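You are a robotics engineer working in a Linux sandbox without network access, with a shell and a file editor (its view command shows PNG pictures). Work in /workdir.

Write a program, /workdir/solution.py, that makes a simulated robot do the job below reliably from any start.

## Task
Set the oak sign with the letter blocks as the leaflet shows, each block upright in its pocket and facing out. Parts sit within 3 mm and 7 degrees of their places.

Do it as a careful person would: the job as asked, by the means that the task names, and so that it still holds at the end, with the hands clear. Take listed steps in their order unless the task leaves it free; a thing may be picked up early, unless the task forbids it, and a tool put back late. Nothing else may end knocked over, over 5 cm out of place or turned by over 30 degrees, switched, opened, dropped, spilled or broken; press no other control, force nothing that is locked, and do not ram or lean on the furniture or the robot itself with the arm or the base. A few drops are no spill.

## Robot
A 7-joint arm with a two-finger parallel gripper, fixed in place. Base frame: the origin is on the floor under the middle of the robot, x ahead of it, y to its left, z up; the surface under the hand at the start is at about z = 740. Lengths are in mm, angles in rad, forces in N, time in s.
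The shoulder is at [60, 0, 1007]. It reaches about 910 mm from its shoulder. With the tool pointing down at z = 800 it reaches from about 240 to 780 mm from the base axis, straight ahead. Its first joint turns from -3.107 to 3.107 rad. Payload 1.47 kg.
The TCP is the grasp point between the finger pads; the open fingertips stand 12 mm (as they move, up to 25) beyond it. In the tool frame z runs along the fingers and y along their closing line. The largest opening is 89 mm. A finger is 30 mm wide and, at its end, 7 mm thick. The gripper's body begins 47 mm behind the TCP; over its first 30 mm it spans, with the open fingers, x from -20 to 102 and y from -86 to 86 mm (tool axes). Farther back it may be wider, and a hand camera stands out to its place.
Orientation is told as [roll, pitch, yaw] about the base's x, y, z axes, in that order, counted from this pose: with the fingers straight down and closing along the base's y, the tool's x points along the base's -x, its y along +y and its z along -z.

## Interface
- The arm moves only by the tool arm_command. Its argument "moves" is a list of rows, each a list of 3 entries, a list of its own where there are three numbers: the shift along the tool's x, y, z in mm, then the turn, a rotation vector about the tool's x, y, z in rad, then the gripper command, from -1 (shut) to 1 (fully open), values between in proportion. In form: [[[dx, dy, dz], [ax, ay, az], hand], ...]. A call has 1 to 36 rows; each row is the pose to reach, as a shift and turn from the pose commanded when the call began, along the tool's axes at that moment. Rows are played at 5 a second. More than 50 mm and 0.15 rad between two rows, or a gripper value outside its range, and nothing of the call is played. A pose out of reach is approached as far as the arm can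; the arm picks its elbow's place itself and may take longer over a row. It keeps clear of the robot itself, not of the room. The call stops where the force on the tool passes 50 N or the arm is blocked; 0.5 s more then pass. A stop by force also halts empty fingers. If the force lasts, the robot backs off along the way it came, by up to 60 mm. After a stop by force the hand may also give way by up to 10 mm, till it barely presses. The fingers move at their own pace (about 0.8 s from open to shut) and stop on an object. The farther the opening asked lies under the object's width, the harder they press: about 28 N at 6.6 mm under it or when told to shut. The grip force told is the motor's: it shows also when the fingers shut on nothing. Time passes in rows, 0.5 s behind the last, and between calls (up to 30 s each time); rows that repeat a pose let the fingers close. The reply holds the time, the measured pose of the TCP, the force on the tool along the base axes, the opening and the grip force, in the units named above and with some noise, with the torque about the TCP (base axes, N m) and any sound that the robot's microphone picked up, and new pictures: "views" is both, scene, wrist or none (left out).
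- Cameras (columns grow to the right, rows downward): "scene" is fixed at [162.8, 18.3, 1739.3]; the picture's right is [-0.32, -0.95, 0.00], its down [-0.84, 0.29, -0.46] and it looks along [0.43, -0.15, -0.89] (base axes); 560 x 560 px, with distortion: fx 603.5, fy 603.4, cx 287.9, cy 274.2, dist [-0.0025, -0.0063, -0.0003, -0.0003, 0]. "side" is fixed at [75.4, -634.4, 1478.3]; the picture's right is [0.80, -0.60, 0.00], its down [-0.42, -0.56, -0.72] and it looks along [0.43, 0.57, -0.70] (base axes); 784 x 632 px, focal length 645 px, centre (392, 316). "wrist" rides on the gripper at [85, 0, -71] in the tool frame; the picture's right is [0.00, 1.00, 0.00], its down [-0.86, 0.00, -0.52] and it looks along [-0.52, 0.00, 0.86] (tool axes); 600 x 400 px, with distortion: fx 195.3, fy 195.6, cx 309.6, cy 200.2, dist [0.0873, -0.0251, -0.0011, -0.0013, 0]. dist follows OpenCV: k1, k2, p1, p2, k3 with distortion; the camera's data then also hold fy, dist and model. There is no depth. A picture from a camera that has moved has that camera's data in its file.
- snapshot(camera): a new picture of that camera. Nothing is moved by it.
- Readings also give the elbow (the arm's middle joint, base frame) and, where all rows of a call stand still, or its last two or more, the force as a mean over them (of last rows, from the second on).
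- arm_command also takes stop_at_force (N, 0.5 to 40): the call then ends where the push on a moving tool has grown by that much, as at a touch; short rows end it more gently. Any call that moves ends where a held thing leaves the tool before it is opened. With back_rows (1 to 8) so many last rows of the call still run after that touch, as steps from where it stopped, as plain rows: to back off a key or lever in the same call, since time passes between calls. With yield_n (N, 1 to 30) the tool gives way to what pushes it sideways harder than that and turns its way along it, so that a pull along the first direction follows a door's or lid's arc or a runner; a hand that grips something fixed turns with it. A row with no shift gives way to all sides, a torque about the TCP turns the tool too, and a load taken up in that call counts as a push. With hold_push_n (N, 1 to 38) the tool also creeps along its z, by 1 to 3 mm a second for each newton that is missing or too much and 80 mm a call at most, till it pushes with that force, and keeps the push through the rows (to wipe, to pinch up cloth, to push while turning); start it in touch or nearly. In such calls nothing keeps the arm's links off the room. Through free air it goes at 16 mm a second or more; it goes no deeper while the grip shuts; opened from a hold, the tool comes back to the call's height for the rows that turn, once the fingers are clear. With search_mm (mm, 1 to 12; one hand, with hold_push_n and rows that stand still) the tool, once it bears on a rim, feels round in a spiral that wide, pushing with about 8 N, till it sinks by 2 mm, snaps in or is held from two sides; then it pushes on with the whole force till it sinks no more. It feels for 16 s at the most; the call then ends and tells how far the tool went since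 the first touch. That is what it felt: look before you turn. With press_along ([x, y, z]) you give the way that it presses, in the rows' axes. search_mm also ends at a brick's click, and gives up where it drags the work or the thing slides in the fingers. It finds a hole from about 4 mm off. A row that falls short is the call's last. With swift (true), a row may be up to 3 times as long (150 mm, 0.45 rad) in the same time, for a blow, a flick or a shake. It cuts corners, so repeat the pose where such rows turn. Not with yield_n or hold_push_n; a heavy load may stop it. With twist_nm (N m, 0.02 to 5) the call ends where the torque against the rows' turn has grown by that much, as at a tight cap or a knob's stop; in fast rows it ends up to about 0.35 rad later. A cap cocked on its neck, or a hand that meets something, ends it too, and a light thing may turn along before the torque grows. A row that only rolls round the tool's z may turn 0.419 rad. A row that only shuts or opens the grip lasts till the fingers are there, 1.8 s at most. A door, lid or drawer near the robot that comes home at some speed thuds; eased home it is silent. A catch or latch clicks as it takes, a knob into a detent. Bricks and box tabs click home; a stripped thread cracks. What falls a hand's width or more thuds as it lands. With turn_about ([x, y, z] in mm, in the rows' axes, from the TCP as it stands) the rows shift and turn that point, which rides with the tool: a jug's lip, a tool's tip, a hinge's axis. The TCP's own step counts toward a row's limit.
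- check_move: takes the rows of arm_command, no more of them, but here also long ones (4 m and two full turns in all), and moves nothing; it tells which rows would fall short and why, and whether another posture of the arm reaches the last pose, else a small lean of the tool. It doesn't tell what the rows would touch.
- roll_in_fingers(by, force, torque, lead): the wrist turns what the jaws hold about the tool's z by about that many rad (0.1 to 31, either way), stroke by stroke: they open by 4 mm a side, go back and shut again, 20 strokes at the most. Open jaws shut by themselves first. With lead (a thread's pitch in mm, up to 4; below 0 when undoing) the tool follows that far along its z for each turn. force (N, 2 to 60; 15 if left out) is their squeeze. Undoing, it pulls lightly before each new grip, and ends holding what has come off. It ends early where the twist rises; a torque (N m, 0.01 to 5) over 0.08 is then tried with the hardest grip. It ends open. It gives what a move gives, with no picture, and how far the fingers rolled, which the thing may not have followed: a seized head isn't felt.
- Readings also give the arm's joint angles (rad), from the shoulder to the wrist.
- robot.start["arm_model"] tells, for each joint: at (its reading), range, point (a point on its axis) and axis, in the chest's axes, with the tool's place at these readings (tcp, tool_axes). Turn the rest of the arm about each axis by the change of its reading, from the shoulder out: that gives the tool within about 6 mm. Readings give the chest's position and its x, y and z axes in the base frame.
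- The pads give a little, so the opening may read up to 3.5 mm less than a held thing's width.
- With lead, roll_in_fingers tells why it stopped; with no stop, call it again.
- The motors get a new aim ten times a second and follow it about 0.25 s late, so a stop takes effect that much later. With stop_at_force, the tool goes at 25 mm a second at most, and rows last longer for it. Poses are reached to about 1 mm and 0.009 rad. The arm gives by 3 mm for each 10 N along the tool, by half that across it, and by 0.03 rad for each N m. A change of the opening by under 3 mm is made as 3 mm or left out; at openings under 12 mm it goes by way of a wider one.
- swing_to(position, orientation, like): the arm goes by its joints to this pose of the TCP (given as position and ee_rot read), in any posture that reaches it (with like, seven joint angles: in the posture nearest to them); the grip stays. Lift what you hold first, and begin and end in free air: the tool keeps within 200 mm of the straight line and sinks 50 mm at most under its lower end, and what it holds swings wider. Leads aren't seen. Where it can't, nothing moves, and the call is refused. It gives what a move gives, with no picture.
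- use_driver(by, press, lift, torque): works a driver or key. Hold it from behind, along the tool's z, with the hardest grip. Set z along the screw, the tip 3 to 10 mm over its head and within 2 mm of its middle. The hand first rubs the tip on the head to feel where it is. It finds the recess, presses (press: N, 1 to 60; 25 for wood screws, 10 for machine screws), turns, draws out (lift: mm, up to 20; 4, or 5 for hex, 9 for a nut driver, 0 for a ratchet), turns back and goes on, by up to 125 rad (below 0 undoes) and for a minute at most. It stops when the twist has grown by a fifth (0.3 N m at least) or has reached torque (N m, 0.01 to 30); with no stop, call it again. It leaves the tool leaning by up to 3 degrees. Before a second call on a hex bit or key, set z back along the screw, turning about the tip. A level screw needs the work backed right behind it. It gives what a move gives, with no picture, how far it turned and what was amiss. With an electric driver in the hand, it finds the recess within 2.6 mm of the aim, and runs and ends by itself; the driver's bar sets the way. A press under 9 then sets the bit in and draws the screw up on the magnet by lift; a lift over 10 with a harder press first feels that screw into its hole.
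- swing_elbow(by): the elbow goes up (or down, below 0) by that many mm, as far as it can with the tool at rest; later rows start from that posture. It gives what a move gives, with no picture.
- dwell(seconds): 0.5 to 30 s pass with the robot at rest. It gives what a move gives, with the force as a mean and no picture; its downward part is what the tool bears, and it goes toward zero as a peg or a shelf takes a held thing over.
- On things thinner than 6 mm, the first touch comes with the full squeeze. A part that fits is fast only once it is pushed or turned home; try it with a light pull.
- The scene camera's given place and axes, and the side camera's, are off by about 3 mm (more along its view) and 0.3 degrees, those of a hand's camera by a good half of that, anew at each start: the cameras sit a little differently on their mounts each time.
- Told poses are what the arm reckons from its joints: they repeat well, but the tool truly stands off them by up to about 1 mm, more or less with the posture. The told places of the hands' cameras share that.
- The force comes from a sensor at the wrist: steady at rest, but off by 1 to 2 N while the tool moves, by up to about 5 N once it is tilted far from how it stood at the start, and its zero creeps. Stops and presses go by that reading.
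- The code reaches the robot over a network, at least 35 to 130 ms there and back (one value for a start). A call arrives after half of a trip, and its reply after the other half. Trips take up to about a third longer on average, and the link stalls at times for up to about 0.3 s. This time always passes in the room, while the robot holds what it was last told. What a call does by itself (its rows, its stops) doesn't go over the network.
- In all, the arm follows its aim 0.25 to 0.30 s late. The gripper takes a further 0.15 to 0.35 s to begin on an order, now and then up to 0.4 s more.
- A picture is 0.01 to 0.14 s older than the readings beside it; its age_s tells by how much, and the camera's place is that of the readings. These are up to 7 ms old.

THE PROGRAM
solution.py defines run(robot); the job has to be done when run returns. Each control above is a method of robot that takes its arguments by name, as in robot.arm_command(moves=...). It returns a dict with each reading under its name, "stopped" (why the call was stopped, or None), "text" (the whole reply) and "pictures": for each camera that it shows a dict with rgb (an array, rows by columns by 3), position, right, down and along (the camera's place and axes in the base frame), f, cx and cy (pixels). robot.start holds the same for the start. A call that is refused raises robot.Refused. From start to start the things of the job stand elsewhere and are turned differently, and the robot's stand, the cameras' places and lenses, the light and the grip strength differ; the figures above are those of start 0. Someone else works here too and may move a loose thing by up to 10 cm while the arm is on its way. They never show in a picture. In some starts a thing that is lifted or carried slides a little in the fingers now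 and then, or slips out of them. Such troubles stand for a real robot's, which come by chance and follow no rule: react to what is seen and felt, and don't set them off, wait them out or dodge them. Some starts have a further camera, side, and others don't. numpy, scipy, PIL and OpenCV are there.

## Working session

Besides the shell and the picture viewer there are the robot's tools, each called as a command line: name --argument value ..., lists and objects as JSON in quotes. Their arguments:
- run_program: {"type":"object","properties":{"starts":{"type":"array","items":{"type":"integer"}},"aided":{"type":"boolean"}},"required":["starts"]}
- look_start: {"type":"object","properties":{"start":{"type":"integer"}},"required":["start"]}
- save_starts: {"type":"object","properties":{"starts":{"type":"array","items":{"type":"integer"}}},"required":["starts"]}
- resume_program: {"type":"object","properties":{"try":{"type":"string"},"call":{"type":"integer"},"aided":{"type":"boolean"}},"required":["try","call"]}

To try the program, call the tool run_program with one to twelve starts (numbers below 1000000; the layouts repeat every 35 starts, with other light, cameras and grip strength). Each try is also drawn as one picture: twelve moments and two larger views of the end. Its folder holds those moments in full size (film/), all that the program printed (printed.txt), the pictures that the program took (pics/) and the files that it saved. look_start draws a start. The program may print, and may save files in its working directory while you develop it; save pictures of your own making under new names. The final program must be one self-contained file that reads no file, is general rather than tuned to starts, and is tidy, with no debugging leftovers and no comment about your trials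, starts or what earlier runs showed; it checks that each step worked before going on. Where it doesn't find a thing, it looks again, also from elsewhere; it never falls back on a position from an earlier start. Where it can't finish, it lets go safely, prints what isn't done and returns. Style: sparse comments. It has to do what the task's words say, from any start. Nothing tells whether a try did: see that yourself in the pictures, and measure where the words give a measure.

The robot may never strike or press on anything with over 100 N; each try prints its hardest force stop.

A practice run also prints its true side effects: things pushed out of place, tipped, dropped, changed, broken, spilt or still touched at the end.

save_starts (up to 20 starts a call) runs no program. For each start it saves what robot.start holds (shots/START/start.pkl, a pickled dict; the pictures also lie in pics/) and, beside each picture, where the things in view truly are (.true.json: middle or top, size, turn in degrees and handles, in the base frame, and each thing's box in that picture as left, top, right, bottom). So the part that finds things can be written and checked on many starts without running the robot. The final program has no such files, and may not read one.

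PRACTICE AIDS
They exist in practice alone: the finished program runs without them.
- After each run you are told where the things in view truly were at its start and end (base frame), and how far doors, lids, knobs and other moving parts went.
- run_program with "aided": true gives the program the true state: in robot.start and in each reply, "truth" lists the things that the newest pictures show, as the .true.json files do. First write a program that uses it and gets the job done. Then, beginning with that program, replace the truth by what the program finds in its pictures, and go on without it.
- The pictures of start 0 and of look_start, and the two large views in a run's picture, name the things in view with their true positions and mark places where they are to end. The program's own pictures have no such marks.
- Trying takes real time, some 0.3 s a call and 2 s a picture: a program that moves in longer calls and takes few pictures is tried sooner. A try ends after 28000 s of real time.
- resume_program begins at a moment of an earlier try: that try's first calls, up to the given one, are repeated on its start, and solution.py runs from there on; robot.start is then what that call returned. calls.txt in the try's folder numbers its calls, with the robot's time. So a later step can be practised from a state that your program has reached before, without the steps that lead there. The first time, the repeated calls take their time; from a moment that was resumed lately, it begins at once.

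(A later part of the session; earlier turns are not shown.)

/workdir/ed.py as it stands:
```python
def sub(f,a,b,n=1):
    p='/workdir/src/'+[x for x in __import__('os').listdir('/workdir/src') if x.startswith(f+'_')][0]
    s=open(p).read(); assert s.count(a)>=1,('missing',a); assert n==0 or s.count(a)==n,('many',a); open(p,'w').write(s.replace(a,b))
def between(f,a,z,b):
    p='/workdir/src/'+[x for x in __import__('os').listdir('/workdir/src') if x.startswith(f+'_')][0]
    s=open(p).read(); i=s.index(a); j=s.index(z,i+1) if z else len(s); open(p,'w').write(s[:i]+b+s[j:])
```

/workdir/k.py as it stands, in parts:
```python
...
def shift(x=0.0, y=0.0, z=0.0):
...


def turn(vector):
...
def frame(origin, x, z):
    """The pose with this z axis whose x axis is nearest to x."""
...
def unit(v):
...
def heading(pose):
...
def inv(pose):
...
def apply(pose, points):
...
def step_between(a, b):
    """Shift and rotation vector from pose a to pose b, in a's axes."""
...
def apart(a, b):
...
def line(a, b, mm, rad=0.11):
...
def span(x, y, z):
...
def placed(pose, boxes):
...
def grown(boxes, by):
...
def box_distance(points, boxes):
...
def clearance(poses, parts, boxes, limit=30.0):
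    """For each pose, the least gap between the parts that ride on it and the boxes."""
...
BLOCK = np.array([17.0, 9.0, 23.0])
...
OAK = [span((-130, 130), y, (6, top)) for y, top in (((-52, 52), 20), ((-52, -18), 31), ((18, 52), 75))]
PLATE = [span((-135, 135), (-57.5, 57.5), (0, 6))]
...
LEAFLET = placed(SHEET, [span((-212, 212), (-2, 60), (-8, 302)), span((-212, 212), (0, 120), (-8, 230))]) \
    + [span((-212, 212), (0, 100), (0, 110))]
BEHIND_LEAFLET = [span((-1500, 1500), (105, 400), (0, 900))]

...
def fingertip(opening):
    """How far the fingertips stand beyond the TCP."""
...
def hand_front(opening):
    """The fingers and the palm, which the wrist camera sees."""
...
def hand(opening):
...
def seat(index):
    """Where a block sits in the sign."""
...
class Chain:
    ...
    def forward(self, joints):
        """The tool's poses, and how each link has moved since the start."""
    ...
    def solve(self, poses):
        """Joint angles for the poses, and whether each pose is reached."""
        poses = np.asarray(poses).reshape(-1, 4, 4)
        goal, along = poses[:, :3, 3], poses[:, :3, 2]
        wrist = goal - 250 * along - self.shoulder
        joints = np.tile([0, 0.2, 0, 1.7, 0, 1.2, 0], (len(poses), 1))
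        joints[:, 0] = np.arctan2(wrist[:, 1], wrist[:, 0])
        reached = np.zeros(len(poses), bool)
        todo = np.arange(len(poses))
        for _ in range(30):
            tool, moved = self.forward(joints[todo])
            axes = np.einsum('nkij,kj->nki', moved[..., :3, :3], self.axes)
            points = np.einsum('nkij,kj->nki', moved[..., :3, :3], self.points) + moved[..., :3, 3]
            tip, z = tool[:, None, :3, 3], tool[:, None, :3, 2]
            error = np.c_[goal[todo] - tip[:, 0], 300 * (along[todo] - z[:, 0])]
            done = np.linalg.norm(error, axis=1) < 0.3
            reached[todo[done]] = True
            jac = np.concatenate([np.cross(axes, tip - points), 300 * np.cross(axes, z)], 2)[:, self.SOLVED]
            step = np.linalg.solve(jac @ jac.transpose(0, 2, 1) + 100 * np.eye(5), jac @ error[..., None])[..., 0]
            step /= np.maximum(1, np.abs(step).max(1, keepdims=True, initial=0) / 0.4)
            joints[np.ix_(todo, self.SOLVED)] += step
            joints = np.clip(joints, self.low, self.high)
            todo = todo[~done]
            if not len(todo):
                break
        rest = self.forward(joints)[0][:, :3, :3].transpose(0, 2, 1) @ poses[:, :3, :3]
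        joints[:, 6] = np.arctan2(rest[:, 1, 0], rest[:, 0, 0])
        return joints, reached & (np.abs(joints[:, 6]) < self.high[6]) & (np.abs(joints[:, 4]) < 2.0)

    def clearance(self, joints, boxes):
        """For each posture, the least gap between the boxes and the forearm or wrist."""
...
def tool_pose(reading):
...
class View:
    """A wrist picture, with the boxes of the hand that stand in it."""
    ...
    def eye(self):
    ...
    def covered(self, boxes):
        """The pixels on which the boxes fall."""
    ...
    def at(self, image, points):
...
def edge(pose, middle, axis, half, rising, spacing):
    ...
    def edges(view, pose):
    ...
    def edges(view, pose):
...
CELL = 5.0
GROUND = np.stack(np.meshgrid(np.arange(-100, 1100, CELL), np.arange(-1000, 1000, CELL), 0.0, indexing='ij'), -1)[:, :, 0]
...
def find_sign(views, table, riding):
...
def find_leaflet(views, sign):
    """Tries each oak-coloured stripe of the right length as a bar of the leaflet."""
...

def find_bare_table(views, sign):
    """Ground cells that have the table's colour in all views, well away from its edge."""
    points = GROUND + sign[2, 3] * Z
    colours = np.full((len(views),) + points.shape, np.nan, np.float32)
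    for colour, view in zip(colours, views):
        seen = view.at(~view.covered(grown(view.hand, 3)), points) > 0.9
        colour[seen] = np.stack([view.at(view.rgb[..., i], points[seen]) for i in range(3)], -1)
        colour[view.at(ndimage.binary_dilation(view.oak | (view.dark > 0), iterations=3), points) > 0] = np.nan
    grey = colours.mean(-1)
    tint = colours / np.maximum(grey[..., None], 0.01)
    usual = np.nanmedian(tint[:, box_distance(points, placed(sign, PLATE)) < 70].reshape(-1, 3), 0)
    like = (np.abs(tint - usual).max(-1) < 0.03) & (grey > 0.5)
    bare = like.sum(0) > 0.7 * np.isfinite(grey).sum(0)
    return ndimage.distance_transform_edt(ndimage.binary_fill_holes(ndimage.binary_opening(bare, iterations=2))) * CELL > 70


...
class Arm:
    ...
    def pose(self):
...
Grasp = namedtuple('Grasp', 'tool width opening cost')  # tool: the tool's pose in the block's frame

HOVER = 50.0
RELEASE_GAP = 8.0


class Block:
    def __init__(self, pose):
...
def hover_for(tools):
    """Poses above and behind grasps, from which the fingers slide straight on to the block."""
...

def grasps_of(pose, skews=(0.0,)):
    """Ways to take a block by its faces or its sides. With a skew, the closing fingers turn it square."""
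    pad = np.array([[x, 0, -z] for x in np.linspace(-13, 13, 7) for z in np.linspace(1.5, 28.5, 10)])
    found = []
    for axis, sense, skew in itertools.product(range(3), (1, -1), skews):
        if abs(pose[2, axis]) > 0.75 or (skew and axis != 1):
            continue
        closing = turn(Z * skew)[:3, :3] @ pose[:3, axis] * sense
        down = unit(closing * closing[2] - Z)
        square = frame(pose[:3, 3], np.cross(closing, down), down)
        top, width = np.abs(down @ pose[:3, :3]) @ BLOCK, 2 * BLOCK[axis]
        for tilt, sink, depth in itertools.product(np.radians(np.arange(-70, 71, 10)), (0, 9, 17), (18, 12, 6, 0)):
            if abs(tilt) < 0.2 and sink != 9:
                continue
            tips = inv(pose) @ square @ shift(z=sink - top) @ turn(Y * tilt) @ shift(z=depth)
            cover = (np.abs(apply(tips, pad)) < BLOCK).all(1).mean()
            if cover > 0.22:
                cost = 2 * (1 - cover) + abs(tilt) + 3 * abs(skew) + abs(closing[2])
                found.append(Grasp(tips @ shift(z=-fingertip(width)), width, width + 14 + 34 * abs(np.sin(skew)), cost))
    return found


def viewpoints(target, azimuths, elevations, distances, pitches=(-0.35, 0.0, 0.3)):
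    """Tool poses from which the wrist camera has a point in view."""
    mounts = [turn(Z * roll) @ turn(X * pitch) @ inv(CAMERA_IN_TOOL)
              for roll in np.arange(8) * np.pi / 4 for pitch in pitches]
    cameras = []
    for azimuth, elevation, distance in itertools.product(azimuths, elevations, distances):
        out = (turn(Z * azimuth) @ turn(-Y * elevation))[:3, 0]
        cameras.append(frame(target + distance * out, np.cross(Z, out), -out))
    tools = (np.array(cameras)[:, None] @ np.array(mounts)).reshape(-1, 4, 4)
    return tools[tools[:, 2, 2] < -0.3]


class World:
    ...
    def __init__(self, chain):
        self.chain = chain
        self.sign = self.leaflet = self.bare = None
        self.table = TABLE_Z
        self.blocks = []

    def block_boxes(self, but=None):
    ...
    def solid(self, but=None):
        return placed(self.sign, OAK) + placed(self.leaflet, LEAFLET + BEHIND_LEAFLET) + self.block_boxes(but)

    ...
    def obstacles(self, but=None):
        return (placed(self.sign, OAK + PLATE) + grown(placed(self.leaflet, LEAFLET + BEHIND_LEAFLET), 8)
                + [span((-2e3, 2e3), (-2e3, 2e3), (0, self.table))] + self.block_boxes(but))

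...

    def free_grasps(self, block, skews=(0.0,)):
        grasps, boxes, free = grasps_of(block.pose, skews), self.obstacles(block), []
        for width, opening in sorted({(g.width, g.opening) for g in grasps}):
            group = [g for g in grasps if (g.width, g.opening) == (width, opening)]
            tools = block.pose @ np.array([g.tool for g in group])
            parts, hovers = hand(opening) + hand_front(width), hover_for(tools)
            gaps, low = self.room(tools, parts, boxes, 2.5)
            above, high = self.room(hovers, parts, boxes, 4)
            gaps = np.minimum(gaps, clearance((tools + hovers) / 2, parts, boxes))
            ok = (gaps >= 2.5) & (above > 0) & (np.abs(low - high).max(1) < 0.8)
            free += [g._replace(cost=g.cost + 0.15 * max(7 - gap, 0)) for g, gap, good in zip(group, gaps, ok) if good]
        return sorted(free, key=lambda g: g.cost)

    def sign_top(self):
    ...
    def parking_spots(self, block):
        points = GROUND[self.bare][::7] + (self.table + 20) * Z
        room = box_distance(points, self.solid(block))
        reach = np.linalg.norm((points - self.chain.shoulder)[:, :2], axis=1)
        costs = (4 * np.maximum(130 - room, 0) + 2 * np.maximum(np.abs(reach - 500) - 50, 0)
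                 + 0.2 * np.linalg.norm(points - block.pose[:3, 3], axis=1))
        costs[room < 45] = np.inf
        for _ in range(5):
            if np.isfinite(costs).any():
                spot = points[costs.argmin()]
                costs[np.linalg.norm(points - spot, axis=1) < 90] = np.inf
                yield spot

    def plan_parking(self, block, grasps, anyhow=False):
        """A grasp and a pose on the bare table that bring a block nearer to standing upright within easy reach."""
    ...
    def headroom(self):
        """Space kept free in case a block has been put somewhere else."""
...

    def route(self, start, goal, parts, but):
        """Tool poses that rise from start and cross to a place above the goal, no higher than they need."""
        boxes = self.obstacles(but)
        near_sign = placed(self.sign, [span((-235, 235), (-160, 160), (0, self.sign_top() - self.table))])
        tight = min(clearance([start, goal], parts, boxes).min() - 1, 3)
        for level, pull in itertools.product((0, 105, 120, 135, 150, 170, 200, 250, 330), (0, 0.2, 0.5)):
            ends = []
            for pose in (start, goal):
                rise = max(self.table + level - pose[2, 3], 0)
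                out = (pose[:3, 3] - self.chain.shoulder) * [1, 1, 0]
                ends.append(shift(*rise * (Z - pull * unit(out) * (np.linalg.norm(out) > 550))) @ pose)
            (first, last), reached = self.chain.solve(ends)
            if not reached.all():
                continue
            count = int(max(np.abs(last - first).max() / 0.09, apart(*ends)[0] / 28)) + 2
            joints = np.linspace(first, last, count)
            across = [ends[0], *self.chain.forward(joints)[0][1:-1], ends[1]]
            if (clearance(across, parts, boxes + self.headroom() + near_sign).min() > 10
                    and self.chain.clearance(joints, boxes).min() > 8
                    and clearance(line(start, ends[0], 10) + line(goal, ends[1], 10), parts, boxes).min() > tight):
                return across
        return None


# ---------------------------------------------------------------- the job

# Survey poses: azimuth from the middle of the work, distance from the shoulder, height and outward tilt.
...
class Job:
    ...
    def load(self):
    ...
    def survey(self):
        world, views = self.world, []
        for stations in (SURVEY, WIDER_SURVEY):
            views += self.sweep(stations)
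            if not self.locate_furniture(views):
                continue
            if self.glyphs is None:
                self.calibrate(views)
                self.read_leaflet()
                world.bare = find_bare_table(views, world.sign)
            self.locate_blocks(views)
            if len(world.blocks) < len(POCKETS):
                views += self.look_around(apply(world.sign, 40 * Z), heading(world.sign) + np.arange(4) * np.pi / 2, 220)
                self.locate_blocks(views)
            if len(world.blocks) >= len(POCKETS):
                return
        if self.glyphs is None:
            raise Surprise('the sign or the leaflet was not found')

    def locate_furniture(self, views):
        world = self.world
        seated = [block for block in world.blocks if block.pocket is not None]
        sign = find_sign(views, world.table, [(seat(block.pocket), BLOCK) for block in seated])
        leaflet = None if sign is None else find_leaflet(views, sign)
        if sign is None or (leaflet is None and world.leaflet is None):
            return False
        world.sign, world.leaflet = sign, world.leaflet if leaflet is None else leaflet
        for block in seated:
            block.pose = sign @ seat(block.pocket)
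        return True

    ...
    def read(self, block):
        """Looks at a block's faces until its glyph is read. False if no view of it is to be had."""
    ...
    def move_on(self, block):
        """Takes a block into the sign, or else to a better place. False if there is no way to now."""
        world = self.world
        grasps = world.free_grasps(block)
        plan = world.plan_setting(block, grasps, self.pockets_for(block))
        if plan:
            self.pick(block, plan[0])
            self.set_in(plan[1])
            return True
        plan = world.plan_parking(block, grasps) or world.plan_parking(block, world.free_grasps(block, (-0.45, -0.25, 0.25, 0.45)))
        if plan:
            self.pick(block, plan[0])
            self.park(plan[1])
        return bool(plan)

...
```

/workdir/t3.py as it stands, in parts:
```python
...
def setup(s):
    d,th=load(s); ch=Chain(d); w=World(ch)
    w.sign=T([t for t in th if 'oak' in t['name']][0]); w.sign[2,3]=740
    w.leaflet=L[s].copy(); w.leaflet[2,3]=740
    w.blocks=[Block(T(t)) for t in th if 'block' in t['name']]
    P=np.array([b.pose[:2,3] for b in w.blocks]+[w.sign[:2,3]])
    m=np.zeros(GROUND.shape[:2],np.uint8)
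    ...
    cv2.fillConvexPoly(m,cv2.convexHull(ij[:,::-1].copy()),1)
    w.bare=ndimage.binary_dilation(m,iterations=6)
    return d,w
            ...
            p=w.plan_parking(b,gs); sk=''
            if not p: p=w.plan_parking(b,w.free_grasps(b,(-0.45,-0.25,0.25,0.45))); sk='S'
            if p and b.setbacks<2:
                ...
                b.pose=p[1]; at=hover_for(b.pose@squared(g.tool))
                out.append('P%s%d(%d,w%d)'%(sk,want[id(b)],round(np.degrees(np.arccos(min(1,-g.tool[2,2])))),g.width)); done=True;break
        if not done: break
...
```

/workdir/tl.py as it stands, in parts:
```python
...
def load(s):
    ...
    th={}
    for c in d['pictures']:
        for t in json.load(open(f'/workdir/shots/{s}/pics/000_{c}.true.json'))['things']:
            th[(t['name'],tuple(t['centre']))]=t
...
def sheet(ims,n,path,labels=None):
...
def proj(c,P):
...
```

View /workdir/v/a.png

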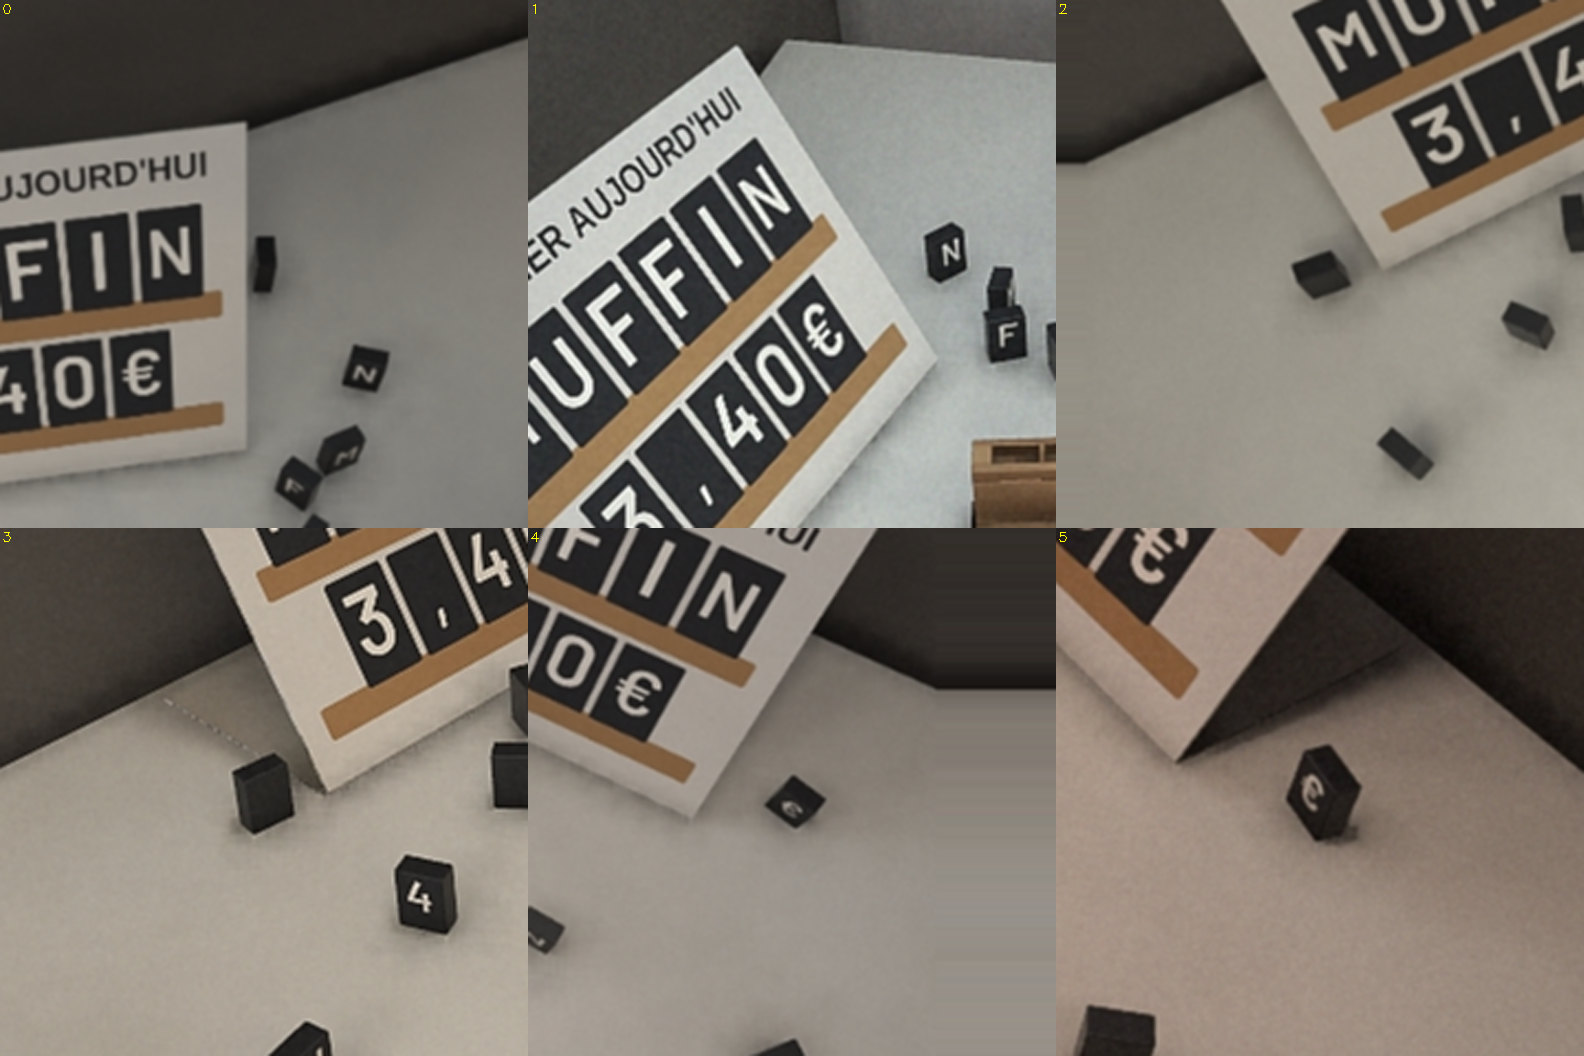

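```bash
cd /workdir && cat > t4.py <<'EOF'
from t3 import *
from tl import sheet,proj
ims=[]
for s in range(35):
    d,w=setup(s); pic=d['pictures']['scene']; im=pic['rgb'].copy()
    u=proj(pic,apply(w.leaflet,[[x,105,0] for x in range(-600,600,30)])).astype(int)
    for p in u: cv2.circle(im,tuple(map(int,p)),3,(255,0,0),-1)
    ims.append(cv2.resize(im,None,fx=.45,fy=.45,interpolation=cv2.INTER_AREA))
    print(s,w.leaflet[:2,3].round(),round(np.degrees(heading(w.leaflet))),end='; ')
sheet(ims,7,'v/a.png')
for s,p in ((11,(810,-118)),(20,(830,305)),(34,(813,-280))):
    d,w=setup(s)
    b=min(w.blocks,key=lambda b:np.linalg.norm(b.pose[:2,3]-p))
    gs=grasps_of(b.pose,(0,-.25,.25,-.45,.45)); rows=[]
    tools=b.pose@np.array([g.tool for g in gs]); J,ok=w.chain.solve(tools); J2,ok2=w.chain.solve(hover_for(tools))
    bx=placed(w.leaflet,LEAFLET)+placed(w.sign,OAK)+[span((-2e3, 2e3), (-2e3, 2e3), (0, 740))]
    for g,t,j,o,o2 in zip(gs,tools,J,ok,ok2):
        if o: rows.append((round(float(clearance([t],hand(g.opening),bx)[0]),1),round(float(w.chain.clearance(j,bx)[0])),int(g.width),round(g.opening),round(np.degrees(np.arccos(min(1,-t[2,2])))),bool(o2),j.round(2).tolist()))
    print('\n',s)
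    for op in sorted({r[3] for r in rows}): print(max((r for r in rows if r[3]==op),key=lambda r:min(r[0],r[1])+100*r[5]))
EOF
python t4.py
```

```text
0 [ 834. -123.] -86; 1 [862. -57.] -91; 2 [866.  99.] -90; 3 [906.   1.] -90; 4 [851.  37.] -95; 5 [831. 157.] -90; 6 [ 909. -108.] -89; 7 [958. -17.] -90; 8 [ 856. -108.] -89; 9 [ 736. -557.] -135; 10 [960. 141.] -90; 11 [786. 158.] -103; 12 [872. 183.] -90; 13 [917. -50.] -90; 14 [858. -70.] -90; 15 [827. -24.] -89; 16 [ 844. -128.] -90; 17 [842.  93.] -92; 18 [854.   5.] -87; 19 [869. 198.] -91; 20 [907.  54.] -90; 21 [913.  59.] -89; 22 [897.  25.] -93; 23 [895. 128.] -94; 24 [864. 101.] -90; 25 [910. -55.] -90; 26 [ 845. -136.] -93; 27 [911. -87.] -90; 28 [931. -16.] -87; 29 [916.  50.] -90; 30 [835.  62.] -89; 31 [907. 137.] -89; 32 [864.  48.] -90; 33 [ 902. -241.] -91; 34 [859.  -5.] -90; 
 11
(-18.1, -1, 18, 32, 10, True, [-0.15, 1.22, 0.0, 0.7, -0.04, 1.05, 0.24])
(-11.3, 2, 18, 40, 70, True, [-0.18, 1.1, 0.0, 1.68, -0.08, -0.86, 0.03])
(-2.8, 30, 18, 47, 50, True, [-0.12, 0.87, 0.0, 1.45, 1.87, 0.16, 1.14])

 20
(-23.4, 30, 18, 40, 50, True, [0.22, 1.33, 0.0, 0.67, 1.0, 0.85, 1.59])
(-10.5, 30, 18, 47, 40, True, [0.29, 1.22, 0.0, 0.83, 0.74, 0.67, 1.94])
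(8.0, 30, 34, 48, 60, True, [0.45, 1.13, 0.0, 1.1, -1.69, 0.49, 2.02])

 34
(-51.6, 16, 18, 47, 60, True, [-0.13, 1.35, 0.0, 0.69, -1.2, 1.06, -1.3])
(3.8, 30, 34, 48, 50, True, [-0.27, 1.05, 0.0, 1.22, 1.59, 0.03, -1.62])
```

View /workdir/v/a.png

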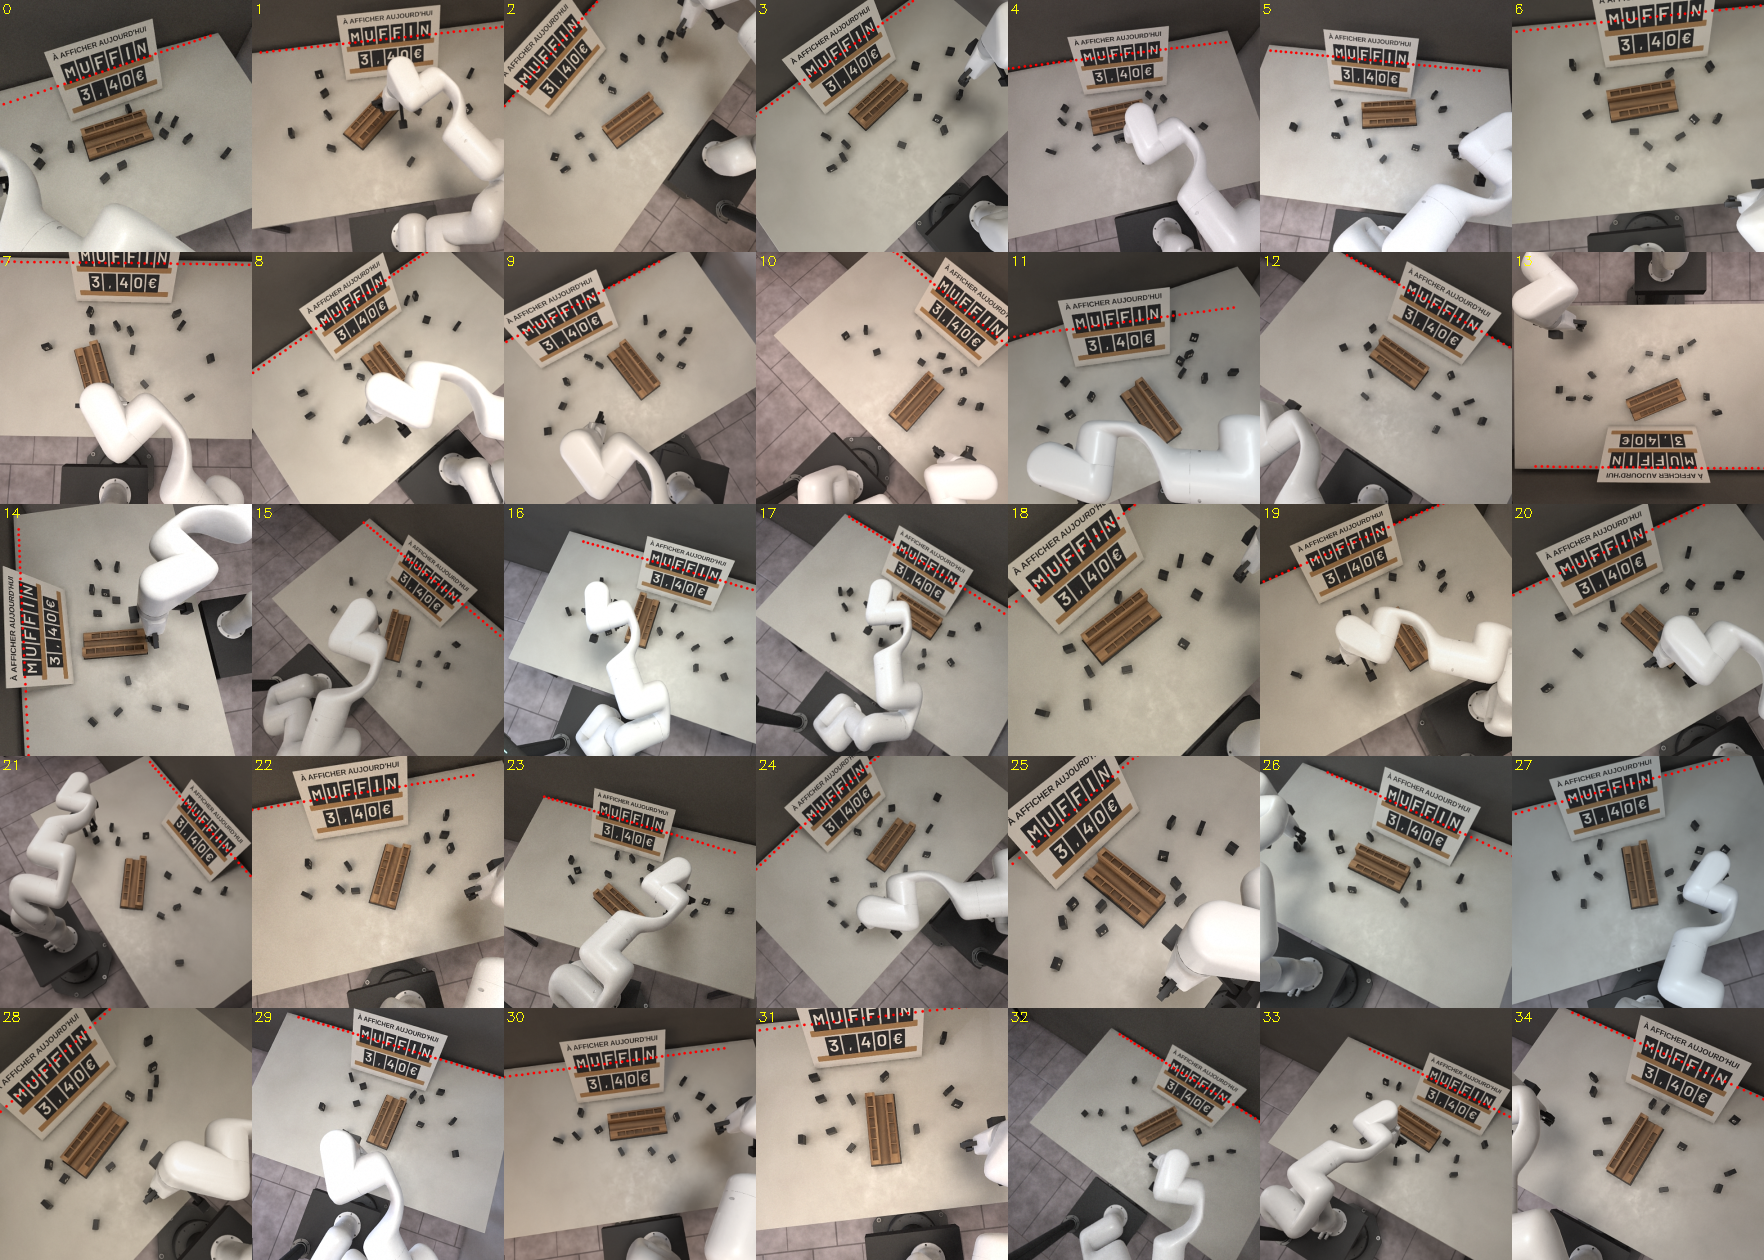

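```bash
cd /workdir && python - <<'EOF'
from ed import *
between('g','def grasps_of','def viewpoints','''def grasps_of(pose):
    """Ways to take a block squarely by its faces or its sides."""
    pad = np.array([[x, 0, -z] for x in np.linspace(-13, 13, 7) for z in np.linspace(1.5, 28.5, 10)])
    found = []
    for axis, sense in itertools.product(range(3), (1, -1)):
        if abs(pose[2, axis]) > 0.75:
            continue
        closing = pose[:3, axis] * sense
        down = unit(closing * closing[2] - Z)
        square = inv(pose) @ frame(pose[:3, 3], np.cross(closing, down), down)
        top, width = np.abs(down @ pose[:3, :3]) @ BLOCK, 2 * BLOCK[axis]
        for tilt, sink, depth in itertools.product(np.radians(np.arange(-70, 71, 10)), (0, 9, 17), (18, 12, 6, 0)):
            if abs(tilt) < 0.2 and sink != 9:
                continue
            tips = square @ shift(z=sink - top) @ turn(Y * tilt) @ shift(z=depth)
            cover = (np.abs(apply(tips, pad)) < BLOCK).all(1).mean()
            if cover > 0.22:
                cost = 2 * (1 - cover) + abs(tilt) + abs(closing[2])
                found.append(Grasp(tips @ shift(z=-fingertip(width)), width, width + 14, cost))
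    return found


def slanted(pose, grasps, slants):
    """Grasps that are swung round the vertical and leant over, so that the closing fingers turn the block."""
    found = []
    for grasp, (swing, lean) in itertools.product(grasps, slants):
        if grasp.width < 20 or (abs(swing) < 0.2 and not lean):
            pads, up = shift(*apply(grasp.tool, 12 * Z)), pose[2, :3]
            tool = pads @ turn(up * swing) @ turn(np.cross(up, grasp.tool[:3, 1]) * lean) @ inv(pads) @ grasp.tool
            found.append(Grasp(tool, grasp.width, grasp.opening + 30 * abs(swing) + 25 * abs(lean),
                               grasp.cost + 3 * abs(swing) + 5 * abs(lean)))
    return found


''')
sub('g','''    def free_grasps(self, block, skews=(0.0,)):
        grasps, boxes, free = grasps_of(block.pose, skews), self.obstacles(block), []
''','''    def free_grasps(self, block, slants=((0, 0),)):
        grasps, boxes, free = slanted(block.pose, grasps_of(block.pose), slants), self.obstacles(block), []
''')
sub('g','RELEASE_GAP = 8.0\n','''RELEASE_GAP = 8.0
SWUNG = [(swing, 0) for swing in (-0.45, -0.3, -0.15, 0.15, 0.3, 0.45)]
LEANT = list(itertools.product((-0.3, 0, 0.3), (-0.35, -0.18, 0.18, 0.35)))
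''')
sub('g','LEAFLET + BEHIND_LEAFLET), 8)','LEAFLET + BEHIND_LEAFLET), 3)')
between('g','    def route(',None,'''    def route(self, start, goal, parts, but):
        """Tool poses that rise from start and cross to a place above the goal, no higher than they need."""
        boxes = self.obstacles(but)
        near_sign = placed(self.sign, [span((-235, 235), (-160, 160), (0, self.sign_top() - self.table))])
        tight = min(clearance([start, goal], parts, boxes).min() - 1, 3)
        for tuck, level, pull in itertools.product((0, 0.5, 1), (0, 105, 120, 135, 150, 170, 200, 250, 330), (0, 0.2, 0.5, 1)):
            ends = [self.lifted(pose, level, pull) for pose in (start, goal)]
            (first, last), reached = self.chain.solve(ends)
            if not reached.all():
                continue
            count = int(max(np.abs(last - first).max() / 0.09, apart(*ends)[0] / 28, 24 * tuck)) + 2
            joints = np.linspace(first, last, count)
            joints[:, 1:6] += tuck * np.sin(np.linspace(0, np.pi, count))[:, None] * (TUCKED - joints[:, 1:6])
            across = [ends[0], *self.chain.forward(joints)[0][1:-1], ends[1]]
            if (clearance(across, parts, boxes + self.headroom() + near_sign).min() > 9
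                    and self.chain.clearance(joints, boxes).min() > 7
                    and clearance(line(start, ends[0], 10) + line(goal, ends[1], 10), parts, boxes).min() > tight):
                return across
        return None

    def lifted(self, tool, level, pull):
        """A tool pose raised to a level over the table, and drawn in meanwhile if it is far out."""
        out = (tool[:3, 3] - self.chain.shoulder) * [1, 1, 0]
        way = Z - pull * unit(out) * (np.linalg.norm(out) > 550)
        return shift(*max(self.table + level - tool[2, 3], 0) * way) @ tool
''')
sub('g','HOVER = 50.0\n','HOVER = 50.0\nTUCKED = np.array([-0.2, 0, 1.8, 0, 1.3])  # joints 2 to 6 with the hand drawn in and up\n')
sub('h','''world.plan_parking(block, grasps) or world.plan_parking(block, world.free_grasps(block, (-0.45, -0.25, 0.25, 0.45)))''','''(world.plan_parking(block, grasps) or world.plan_parking(block, world.free_grasps(block, SWUNG))
                or world.plan_parking(block, world.free_grasps(block, LEANT)))''')
s=open('t3.py').read()
s=s.replace("w.free_grasps(b,(-0.45,-0.25,0.25,0.45))); sk='S'","w.free_grasps(b,SWUNG)); sk='S'\n            if not p: p=w.plan_parking(b,w.free_grasps(b,LEANT)); sk='L'")
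s=s.replace("'P%s%d(%d,w%d)'%(sk,want[id(b)],round(np.degrees(np.arccos(min(1,-g.tool[2,2])))),g.width)","'P%s%d(%d,w%d,%d)'%(sk,want[id(b)],round(np.degrees(np.arccos(min(1,-g.tool[2,2])))),g.width,g.opening)")
open('t3.py','w').write(s)
EOF
cat src/[a-h]_*.py > k.py;  export OMP_NUM_THREADS=1 OPENBLAS_NUM_THREADS=1; (python t3.py 1 4 7 11 14 15 17 > /tmp/a.txt 2>&1 & python t3.py 19 20 28 29 32 33 34 > /tmp/b.txt 2>&1; wait); cat /tmp/a.txt /tmp/b.txt | sed -E 's/ [0-9]+\((0|10),[0-9.]+\)/ ./g'; python -c "
from t3 import *
d,w=setup(0); print(w.chain.forward([0,*TUCKED,0])[0].round(2), w.chain.low,w.chain.high)"
```

```text
1 11 22221222222 NOROUTE-view P0(20,w34,48) . . . . . . . . . . .   5s 8s
4 11 21222222222 NOROUTE-view 0(20,0.5) . . . . . . . . . .   5s 8s
7 11 12222222222 NOROUTE-view . . . . P4(30,w18,32) . . 6(20,0.5) . . . .   5s 8s
11 11 22222212221 P1(0,w34,48) . . . . P5(20,w34,48) . . . P8(10,w18,32) . . . LEFT [([810.0, -118.0], -21)] 4s 68s
14 11 22222212222 NOROUTE-view P0(0,w18,32) . P1(0,w18,32) . . . . . . . . P9(0,w18,32) . .   5s 9s
15 11 22222122222 NOROUTE-view . . . . . . . . 8(20,0.8) . .   5s 7s
17 11 22222221222 NOROUTE-view . . . . . . . . P8(20,w34,48) . . .   4s 7s
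19 11 22222222222 . . . . . . . 7(20,0.5) . . .   5s 7s
20 11 21221221221 NOROUTE-view . P1(0,w18,32) . P2(10,w34,48) . . . . P6(60,w34,48) . . . . P10(30,w18,32) .   5s 11s
28 11 22222212211 NOROUTE-view P0(10,w34,48) . . . . . . . . P8(50,w34,48) . . .   5s 10s
29 11 22222222212 NOROUTE-view . P1(10,w18,32) . . . P4(30,w34,48) . . . P7(10,w18,32) . . . P10(10,w18,32) .   5s 11s
32 11 22222222222 NOROUTE-view . . . . . . 6(20,0.8) . . . .   4s 8s
33 11 22222212212 NOROUTE-view . . P2(40,w34,48) . P3(20,w34,48) . . . . . . 9(20,0.5) .   4s 9s
34 11 22221222221 . 1(20,0.8) . P3(0,w18,32) . PS4(50,w34,52) . . 6(20,0.5) . . 9(20,0.5) .   4s 10s
[[[ 9.70000e-01  0.00000e+00  2.40000e-01  5.30280e+02]
  [ 0.00000e+00 -1.00000e+00  0.00000e+00  4.10000e-01]
  [ 2.40000e-01  0.00000e+00 -9.70000e-01  1.15044e+03]
  [ 0.00000e+00  0.00000e+00  0.00000e+00  1.00000e+00]]] [-2.85433 -1.82458 -2.85433  0.66    -2.85433 -1.45806 -2.85433] [2.85433 1.85949 2.85433 2.85    2.85433 2.90669 2.85433]
```

```bash
cd /workdir && python - <<'EOF'
from ed import *
sub('b','BEHIND_LEAFLET = [span((-1500, 1500), (105, 400), (0, 900))]','WALL = [span((-1500, 1500), (0, 400), (0, 900))]')
sub('c','''reached & (np.abs(joints[:, 6]) < self.high[6]) & (np.abs(joints[:, 4]) < 2.0)''','''reached & (np.abs(joints[:, 4]) < 2.0)''')
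sub('e','''def find_bare_table(views, sign):
    """Ground cells that have the table's colour in all views, well away from its edge."""''','''def find_table(views, sign):
    """The ground cells of the table top, which has the colour seen round the sign."""''')
sub('e','''    return ndimage.distance_transform_edt(ndimage.binary_fill_holes(ndimage.binary_opening(bare, iterations=2))) * CELL > 70
''','''    labels = ndimage.label(ndimage.binary_fill_holes(ndimage.binary_opening(bare, iterations=2)))[0]
    return np.isin(labels, labels[beside_sign & (labels > 0)])


def find_wall(table_cells, leaflet):
    """A pose on the table's edge behind the leaflet, with y pointing off the table."""
    points = np.r_[GROUND[table_cells], apply(leaflet, [[-210, 95, 0], [210, 95, 0]])]
    poses = [leaflet @ turn(Z * angle) for angle in np.linspace(-0.6, 0.6, 121)]
    depths = [apply(inv(pose), points)[:, 1].max() for pose in poses]
    return poses[np.argmin(depths)] @ shift(y=min(depths)) if min(depths) < 180 else leaflet @ shift(y=105)
''')
sub('e','''    usual = np.nanmedian(tint[:, box_distance(points, placed(sign, PLATE)) < 70].reshape(-1, 3), 0)''','''    beside_sign = box_distance(points, placed(sign, PLATE)) < 70
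    usual = np.nanmedian(tint[:, beside_sign].reshape(-1, 3), 0)''')
sub('g','self.sign = self.leaflet = self.bare = None','self.sign = self.leaflet = self.wall = self.table_cells = None')
sub('g','''placed(self.sign, OAK) + placed(self.leaflet, LEAFLET + BEHIND_LEAFLET) + self.block_boxes(but)''','''placed(self.sign, OAK) + placed(self.leaflet, LEAFLET) + placed(self.wall, WALL) + self.block_boxes(but)''')
sub('g','''grown(placed(self.leaflet, LEAFLET + BEHIND_LEAFLET), 3)''','''grown(placed(self.leaflet, LEAFLET), 3) + grown(placed(self.wall, WALL), 8)''')
sub('g','''        points = GROUND[self.bare][::7] + (self.table + 20) * Z''','''        points = GROUND[ndimage.distance_transform_edt(self.table_cells) * CELL > 70][::7] + (self.table + 20) * Z''')
sub('h','''                world.bare = find_bare_table(views, world.sign)
''','')
sub('h','''        for block in seated:
            block.pose = sign @ seat(block.pocket)
        return True''','''        world.table_cells = find_table(views, sign)
        world.wall = find_wall(world.table_cells, world.leaflet)
        for block in seated:
            block.pose = sign @ seat(block.pocket)
        return True''')
s=open('t3.py').read()
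s=s.replace("w.bare=ndimage.binary_dilation(m,iterations=6)","w.table_cells=ndimage.binary_dilation(m,iterations=20); w.wall=w.leaflet@shift(y=105) if s!=11 else shift(935,0,740)@turn(-Z*np.pi/2)")
open('t3.py','w').write(s)
EOF
cat src/[a-h]_*.py > k.py; cat > t5.py <<'EOF'
from k import *
import pickle
for s in (43,81,133,169):
    K=pickle.load(open(f'runs/006_start{s}/log.pkl','rb'))
    V=[View(l[2],placed(tool_pose(l[3]),hand_front(l[3]['grip_width'])),np.eye(4)) for l in K]
    S=find_sign(V,740,[]); Lf=find_leaflet(V,S); c=find_table(V,S); W=find_wall(c,Lf)
    print(s,c.sum(),W[:3,3].round(),np.degrees(heading(W)),step_between(Lf,W).round(2))
EOF
python t5.py; export OMP_NUM_THREADS=1 OPENBLAS_NUM_THREADS=1; (python t3.py 11  > /tmp/a.txt 2>&1 & python t3.py 1 4 7 > /tmp/b.txt 2>&1; wait); cat /tmp/a.txt /tmp/b.txt | sed -E 's/ [0-9]+\((0|10),[0-9.]+\)/ ./g'
```

```text
43 34818 [ 963. -104.  744.] -89.18490117527335 [  0. 105.   0.   0.   0.   0.]
81 37333 [888. 129. 744.] -103.81203556716372 [  0. 105.   0.   0.   0.  -0.]
133 37542 [1094.  -18.  738.] -90.64529498212634 [ 9.9200e+00  1.6506e+02  0.0000e+00  0.0000e+00  0.0000e+00 -6.0000e-02]
169 35727 [1054.   46.  743.] -92.11832772730638 [ 5.6600e+00  1.4135e+02  0.0000e+00  0.0000e+00  0.0000e+00 -4.0000e-02]
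11 11 22222212221 PS0(50,w34,52) . P1(0,w34,48) . . . . P5(20,w34,48) . . . P8(10,w18,32) . . .   4s 11s
1 11 22221222222 P0(20,w34,48) . . . . . . . . . . .   4s 8s
4 11 21222222222 0(20,0.5) . . . . . . . . . .   4s 7s
7 11 12222222222 . . . . P4(30,w18,32) . . 6(20,0.5) . . . .   4s 7s
```

```bash
cd /workdir && python - <<'EOF'
from ed import *
sub('e','def find_table(views, sign):','def find_table(views, sign, leaflet):')
sub('e','''        seen = view.at(~view.covered(grown(view.hand, 3)), points) > 0.9
        colour[seen]''','''        seen = view.at(~view.covered(grown(view.hand + placed(leaflet, LEAFLET), 4)), points) > 0.9
        colour[seen]''')
sub('h','find_table(views, sign)','find_table(views, sign, world.leaflet)')
EOF
cat src/[a-h]_*.py > k.py; sed -i 's/find_table(V,S)/find_table(V,S,Lf)/' t5.py; python t5.py
```

```text
43 31404 [ 978. -105.  744.] -89.75785897040417 [ 1.2000e+00  1.1982e+02  0.0000e+00  0.0000e+00  0.0000e+00 -1.0000e-02]
81 30293 [888. 129. 744.] -103.81203556716372 [  0. 105.   0.   0.   0.  -0.]
133 34962 [1070.  -17.  738.] -90.07233718699553 [ 7.0400e+00  1.4064e+02  0.0000e+00  0.0000e+00  0.0000e+00 -5.0000e-02]
169 33369 [1031.   52.  743.] -89.82649654678309 [  0.   117.85   0.     0.     0.    -0.  ]
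```

```bash
cd /workdir && python - <<'EOF'
from ed import *
sub('e','''shift(y=min(depths)) if min(depths) < 180 else leaflet @ shift(y=105)''','''shift(y=min(depths + [200]) - CELL)''')
EOF
cat src/[a-h]_*.py > k.py; python t5.py | sed -n 2p
cat > src/z_dev.py <<'EOF'


# ================================================================ DEV ONLY
import pickle as _pk, time as _time, traceback as _tb, sys as _sys
_LOG = []; _TXT = open('log.txt', 'w'); _J = []; _truth = {}


def P(*a):
    j = _J[0] if _J else None
    s = ' '.join(np.array2string(x, precision=2, suppress_small=True, max_line_width=200) if isinstance(x, np.ndarray) else ('%.2f' % x if isinstance(x, (float, np.floating)) else str(x)) for x in a)
    _TXT.write('%4.0f c%d %s\n' % (j.arm.reading['t'] if j else 0, _Spy.n, s)); _TXT.flush()


def _pp(pose):
    return '(%.1f %.1f %.1f y%.1f z%.2f)' % (*pose[:3, 3], np.degrees(heading(pose)), pose[2, 2])


def _err(pose, name='block'):
    c = [t for t in _truth.get('now', []) if name in t['name']]
    if not c:
        return ''
    t = min(c, key=lambda t: np.linalg.norm(t['centre'] - pose[:3, 3]))
    return 'ERR %s %.0f t%s' % ((pose[:3, 3] - t['centre']).round(1), (np.degrees(heading(pose)) - t['yaw'] + 180) % 360 - 180, t['tilt'])


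class _Spy:
    n = 0

    def __init__(self, robot):
        self._r = robot; self.start = robot.start; self.Refused = robot.Refused

    def __getattr__(self, name):
        def call(**k):
            _Spy.n += 1
            try:
                r = getattr(self._r, name)(**k)
            except self._r.Refused as e:
                P('REFUSED', name, str(e)[:200]); raise
            if r.get('truth'):
                _truth['now'] = r['truth']
            if r.get('stopped'):
                P('  stopped', name, r['stopped'][:70], np.array(r['ft_force']))
            if name == 'snapshot':
                _truth['pic'] = r['pictures'][k['camera']]
            elif 'position' in r:
                for l in r['text'].split('\n'):
                    if any(w in l for w in ('sound', 'thud', 'click', 'short', 'search', 'felt', 'left the')):
                        P('  text', l[:250])
            return r
        return call


def _wrap(cls, name, before=None, after=None):
    f = getattr(cls, name)

    def g(*a, **k):
        if before: before(*a, **k)
        r = f(*a, **k)
        if after: after(r, *a, **k)
        return r
    setattr(cls, name, g)


def _snap(v, j):
    w = j.world
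    pic = dict(_truth['pic']); pic['rgb'] = cv2.imencode('.png', np.asarray(pic['rgb']))[1]
    v.index = len(_LOG)
    _LOG.append(dict(tag=_sys._getframe(2).f_code.co_name, pic=pic, hand=v.hand, mount=j.mount, tool=j.arm.pose, aim=j.arm.aim, opening=j.arm.opening, sign=w.sign, leaflet=w.leaflet, wall=w.wall,
                     table=w.table, blocks=[(b.pose, b.pocket, b is j.held) for b in w.blocks], grasp=j.held and tuple(j.grasp), truth=_truth.get('now'), call=_Spy.n, joints=j.arm.joints))


def _fit(r, f, views, pose, edges, play, reaches, **k):
    who = _sys._getframe(2).f_code.co_name
    if who not in ('<listcomp>', 'best_of', 'find_leaflet'):
        P('  fit', who, [getattr(v, 'index', -1) for v in views][-3:], 'sup', f.support, f.samples, step_between(pose, f.pose) * [1, 1, 1, 57.3, 57.3, 57.3], _err(f.pose, 'block' if 'block' in edges.__qualname__ else 'oak'))


_wrap(Job, '__init__', after=lambda r, j, robot: _J.append(j))
_wrap(Job, 'look', after=_snap)
_wrap(Fit, '__init__', after=_fit)
_wrap(Job, 'calibrate', after=lambda r, j, v: P('mount', step_between(np.eye(4), j.mount) * [1, 1, 1, 57.3, 57.3, 57.3], _pp(j.world.sign)))
_wrap(Job, 'locate_blocks', after=lambda r, j, *a, **k: P('blocks', len(j.world.blocks), *[_pp(b.pose) for b in j.world.blocks if b.pocket is None and b.matches is None]))
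_wrap(Job, 'read', after=lambda r, j, b: P('read', r, _pp(b.pose), '' if b.matches is None else '3,40EMUFFIN'[b.matches.argmax()] + ' %.2f %.2f %.2f' % tuple(np.sort(b.matches)[::-1][:3])))
_wrap(Job, 'pick', before=lambda j, b, g: P('PICK', '?' if b.matches is None else '3,40EMUFFIN'[b.matches.argmax()], _pp(b.pose), 'w', g.width, g.opening, 'cost', g.cost, 'tilt', np.degrees(np.arccos(min(1, -(b.pose @ g.tool)[2, 2]))), g.tool[:3, 3]))
_wrap(Job, 'park', before=lambda j, g: P('PARK', _pp(g)))
_wrap(Job, 'set_in', before=lambda j, p: P('SET', p), after=lambda r, j, p: P('  set done', j.held is None))
_run = run


def run(robot):
    t = _time.process_time()
    try:
        _run(_Spy(robot))
    except Exception:
        P(_tb.format_exc()); print(_tb.format_exc()[-600:])
    P('END cpu', _time.process_time() - t)
    _pk.dump(dict(log=_LOG, glyphs=_J[0].glyphs), open('log.pkl', 'wb'))
EOF
cat > mk.sh <<'EOF'
cd /workdir; cat src/[a-h]_*.py > k.py; cat src/[a-h]_*.py src/z_dev.py > solution.py; python -m pyflakes k.py 2>/dev/null; python -c "import k"
EOF
sh mk.sh
```

```text
81 30293 [975. 154. 744.] -90.06104848402397 [-44.89 183.42   0.     0.     0.     0.24]
```

run_program --starts '[0]' --aided true

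```text
start 0: the program ran to its end; ended at 872 s after 473 calls; force stops 0; side effects: none; picture: runs/007_start0/film.png
truly, at the start (base frame, mm): oak sign base middle [593.0, -76.0, 777.0], turned -89.0 degrees; letter block middle [390.0, -445.0, 763.0], turned -59.0 degrees; letter block middle [578.0, 237.0, 763.0], turned 130.0 degrees; letter block middle [446.0, 20.0, 763.0], turned 116.0 degrees; letter block middle [578.0, -313.0, 763.0], turned 131.0 degrees; letter block middle [644.0, 235.0, 763.0], turned -131.0 degrees; letter block middle [691.0, -154.0, 763.0], turned 3.0 degrees; letter block middle [608.0, 108.0, 763.0], turned -16.0 degrees; letter block middle [543.0, -252.0, 763.0], turned 28.0 degrees; letter block middle [473.0, -55.0, 763.0], turned 100.0 degrees; letter block middle [492.0, -332.0, 763.0], turned 108.0 degrees; letter block middle [617.0, -259.0, 763.0], turned -48.0 degrees
truly, at the end (base frame, mm): oak sign base middle [593.0, -76.0, 777.0], turned -89.0 degrees; letter block middle [390.0, -445.0, 763.0], turned -59.0 degrees; letter block middle [578.0, 237.0, 763.0], turned 130.0 degrees; letter block middle [446.0, 20.0, 763.0], turned 116.0 degrees; letter block middle [578.0, -313.0, 763.0], turned 131.0 degrees; letter block middle [644.0, 235.0, 763.0], turned -131.0 degrees; letter block middle [691.0, -154.0, 763.0], turned 3.0 degrees; letter block middle [608.0, 108.0, 763.0], turned -16.0 degrees; letter block middle [543.0, -252.0, 763.0], turned 28.0 degrees; letter block middle [473.0, -55.0, 763.0], turned 100.0 degrees; letter block middle [492.0, -332.0, 763.0], turned 108.0 degrees; letter block middle [617.0, -259.0, 763.0], turned -48.0 degrees
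Looking again: a block is not where it was
Looking again: a block is not where it was
Looking again: a block is not where it was
Looking again: a block is not where it was
Empty: [0, 1, 2, 3, 4, 5, 6, 7, 8, 9, 10]
```

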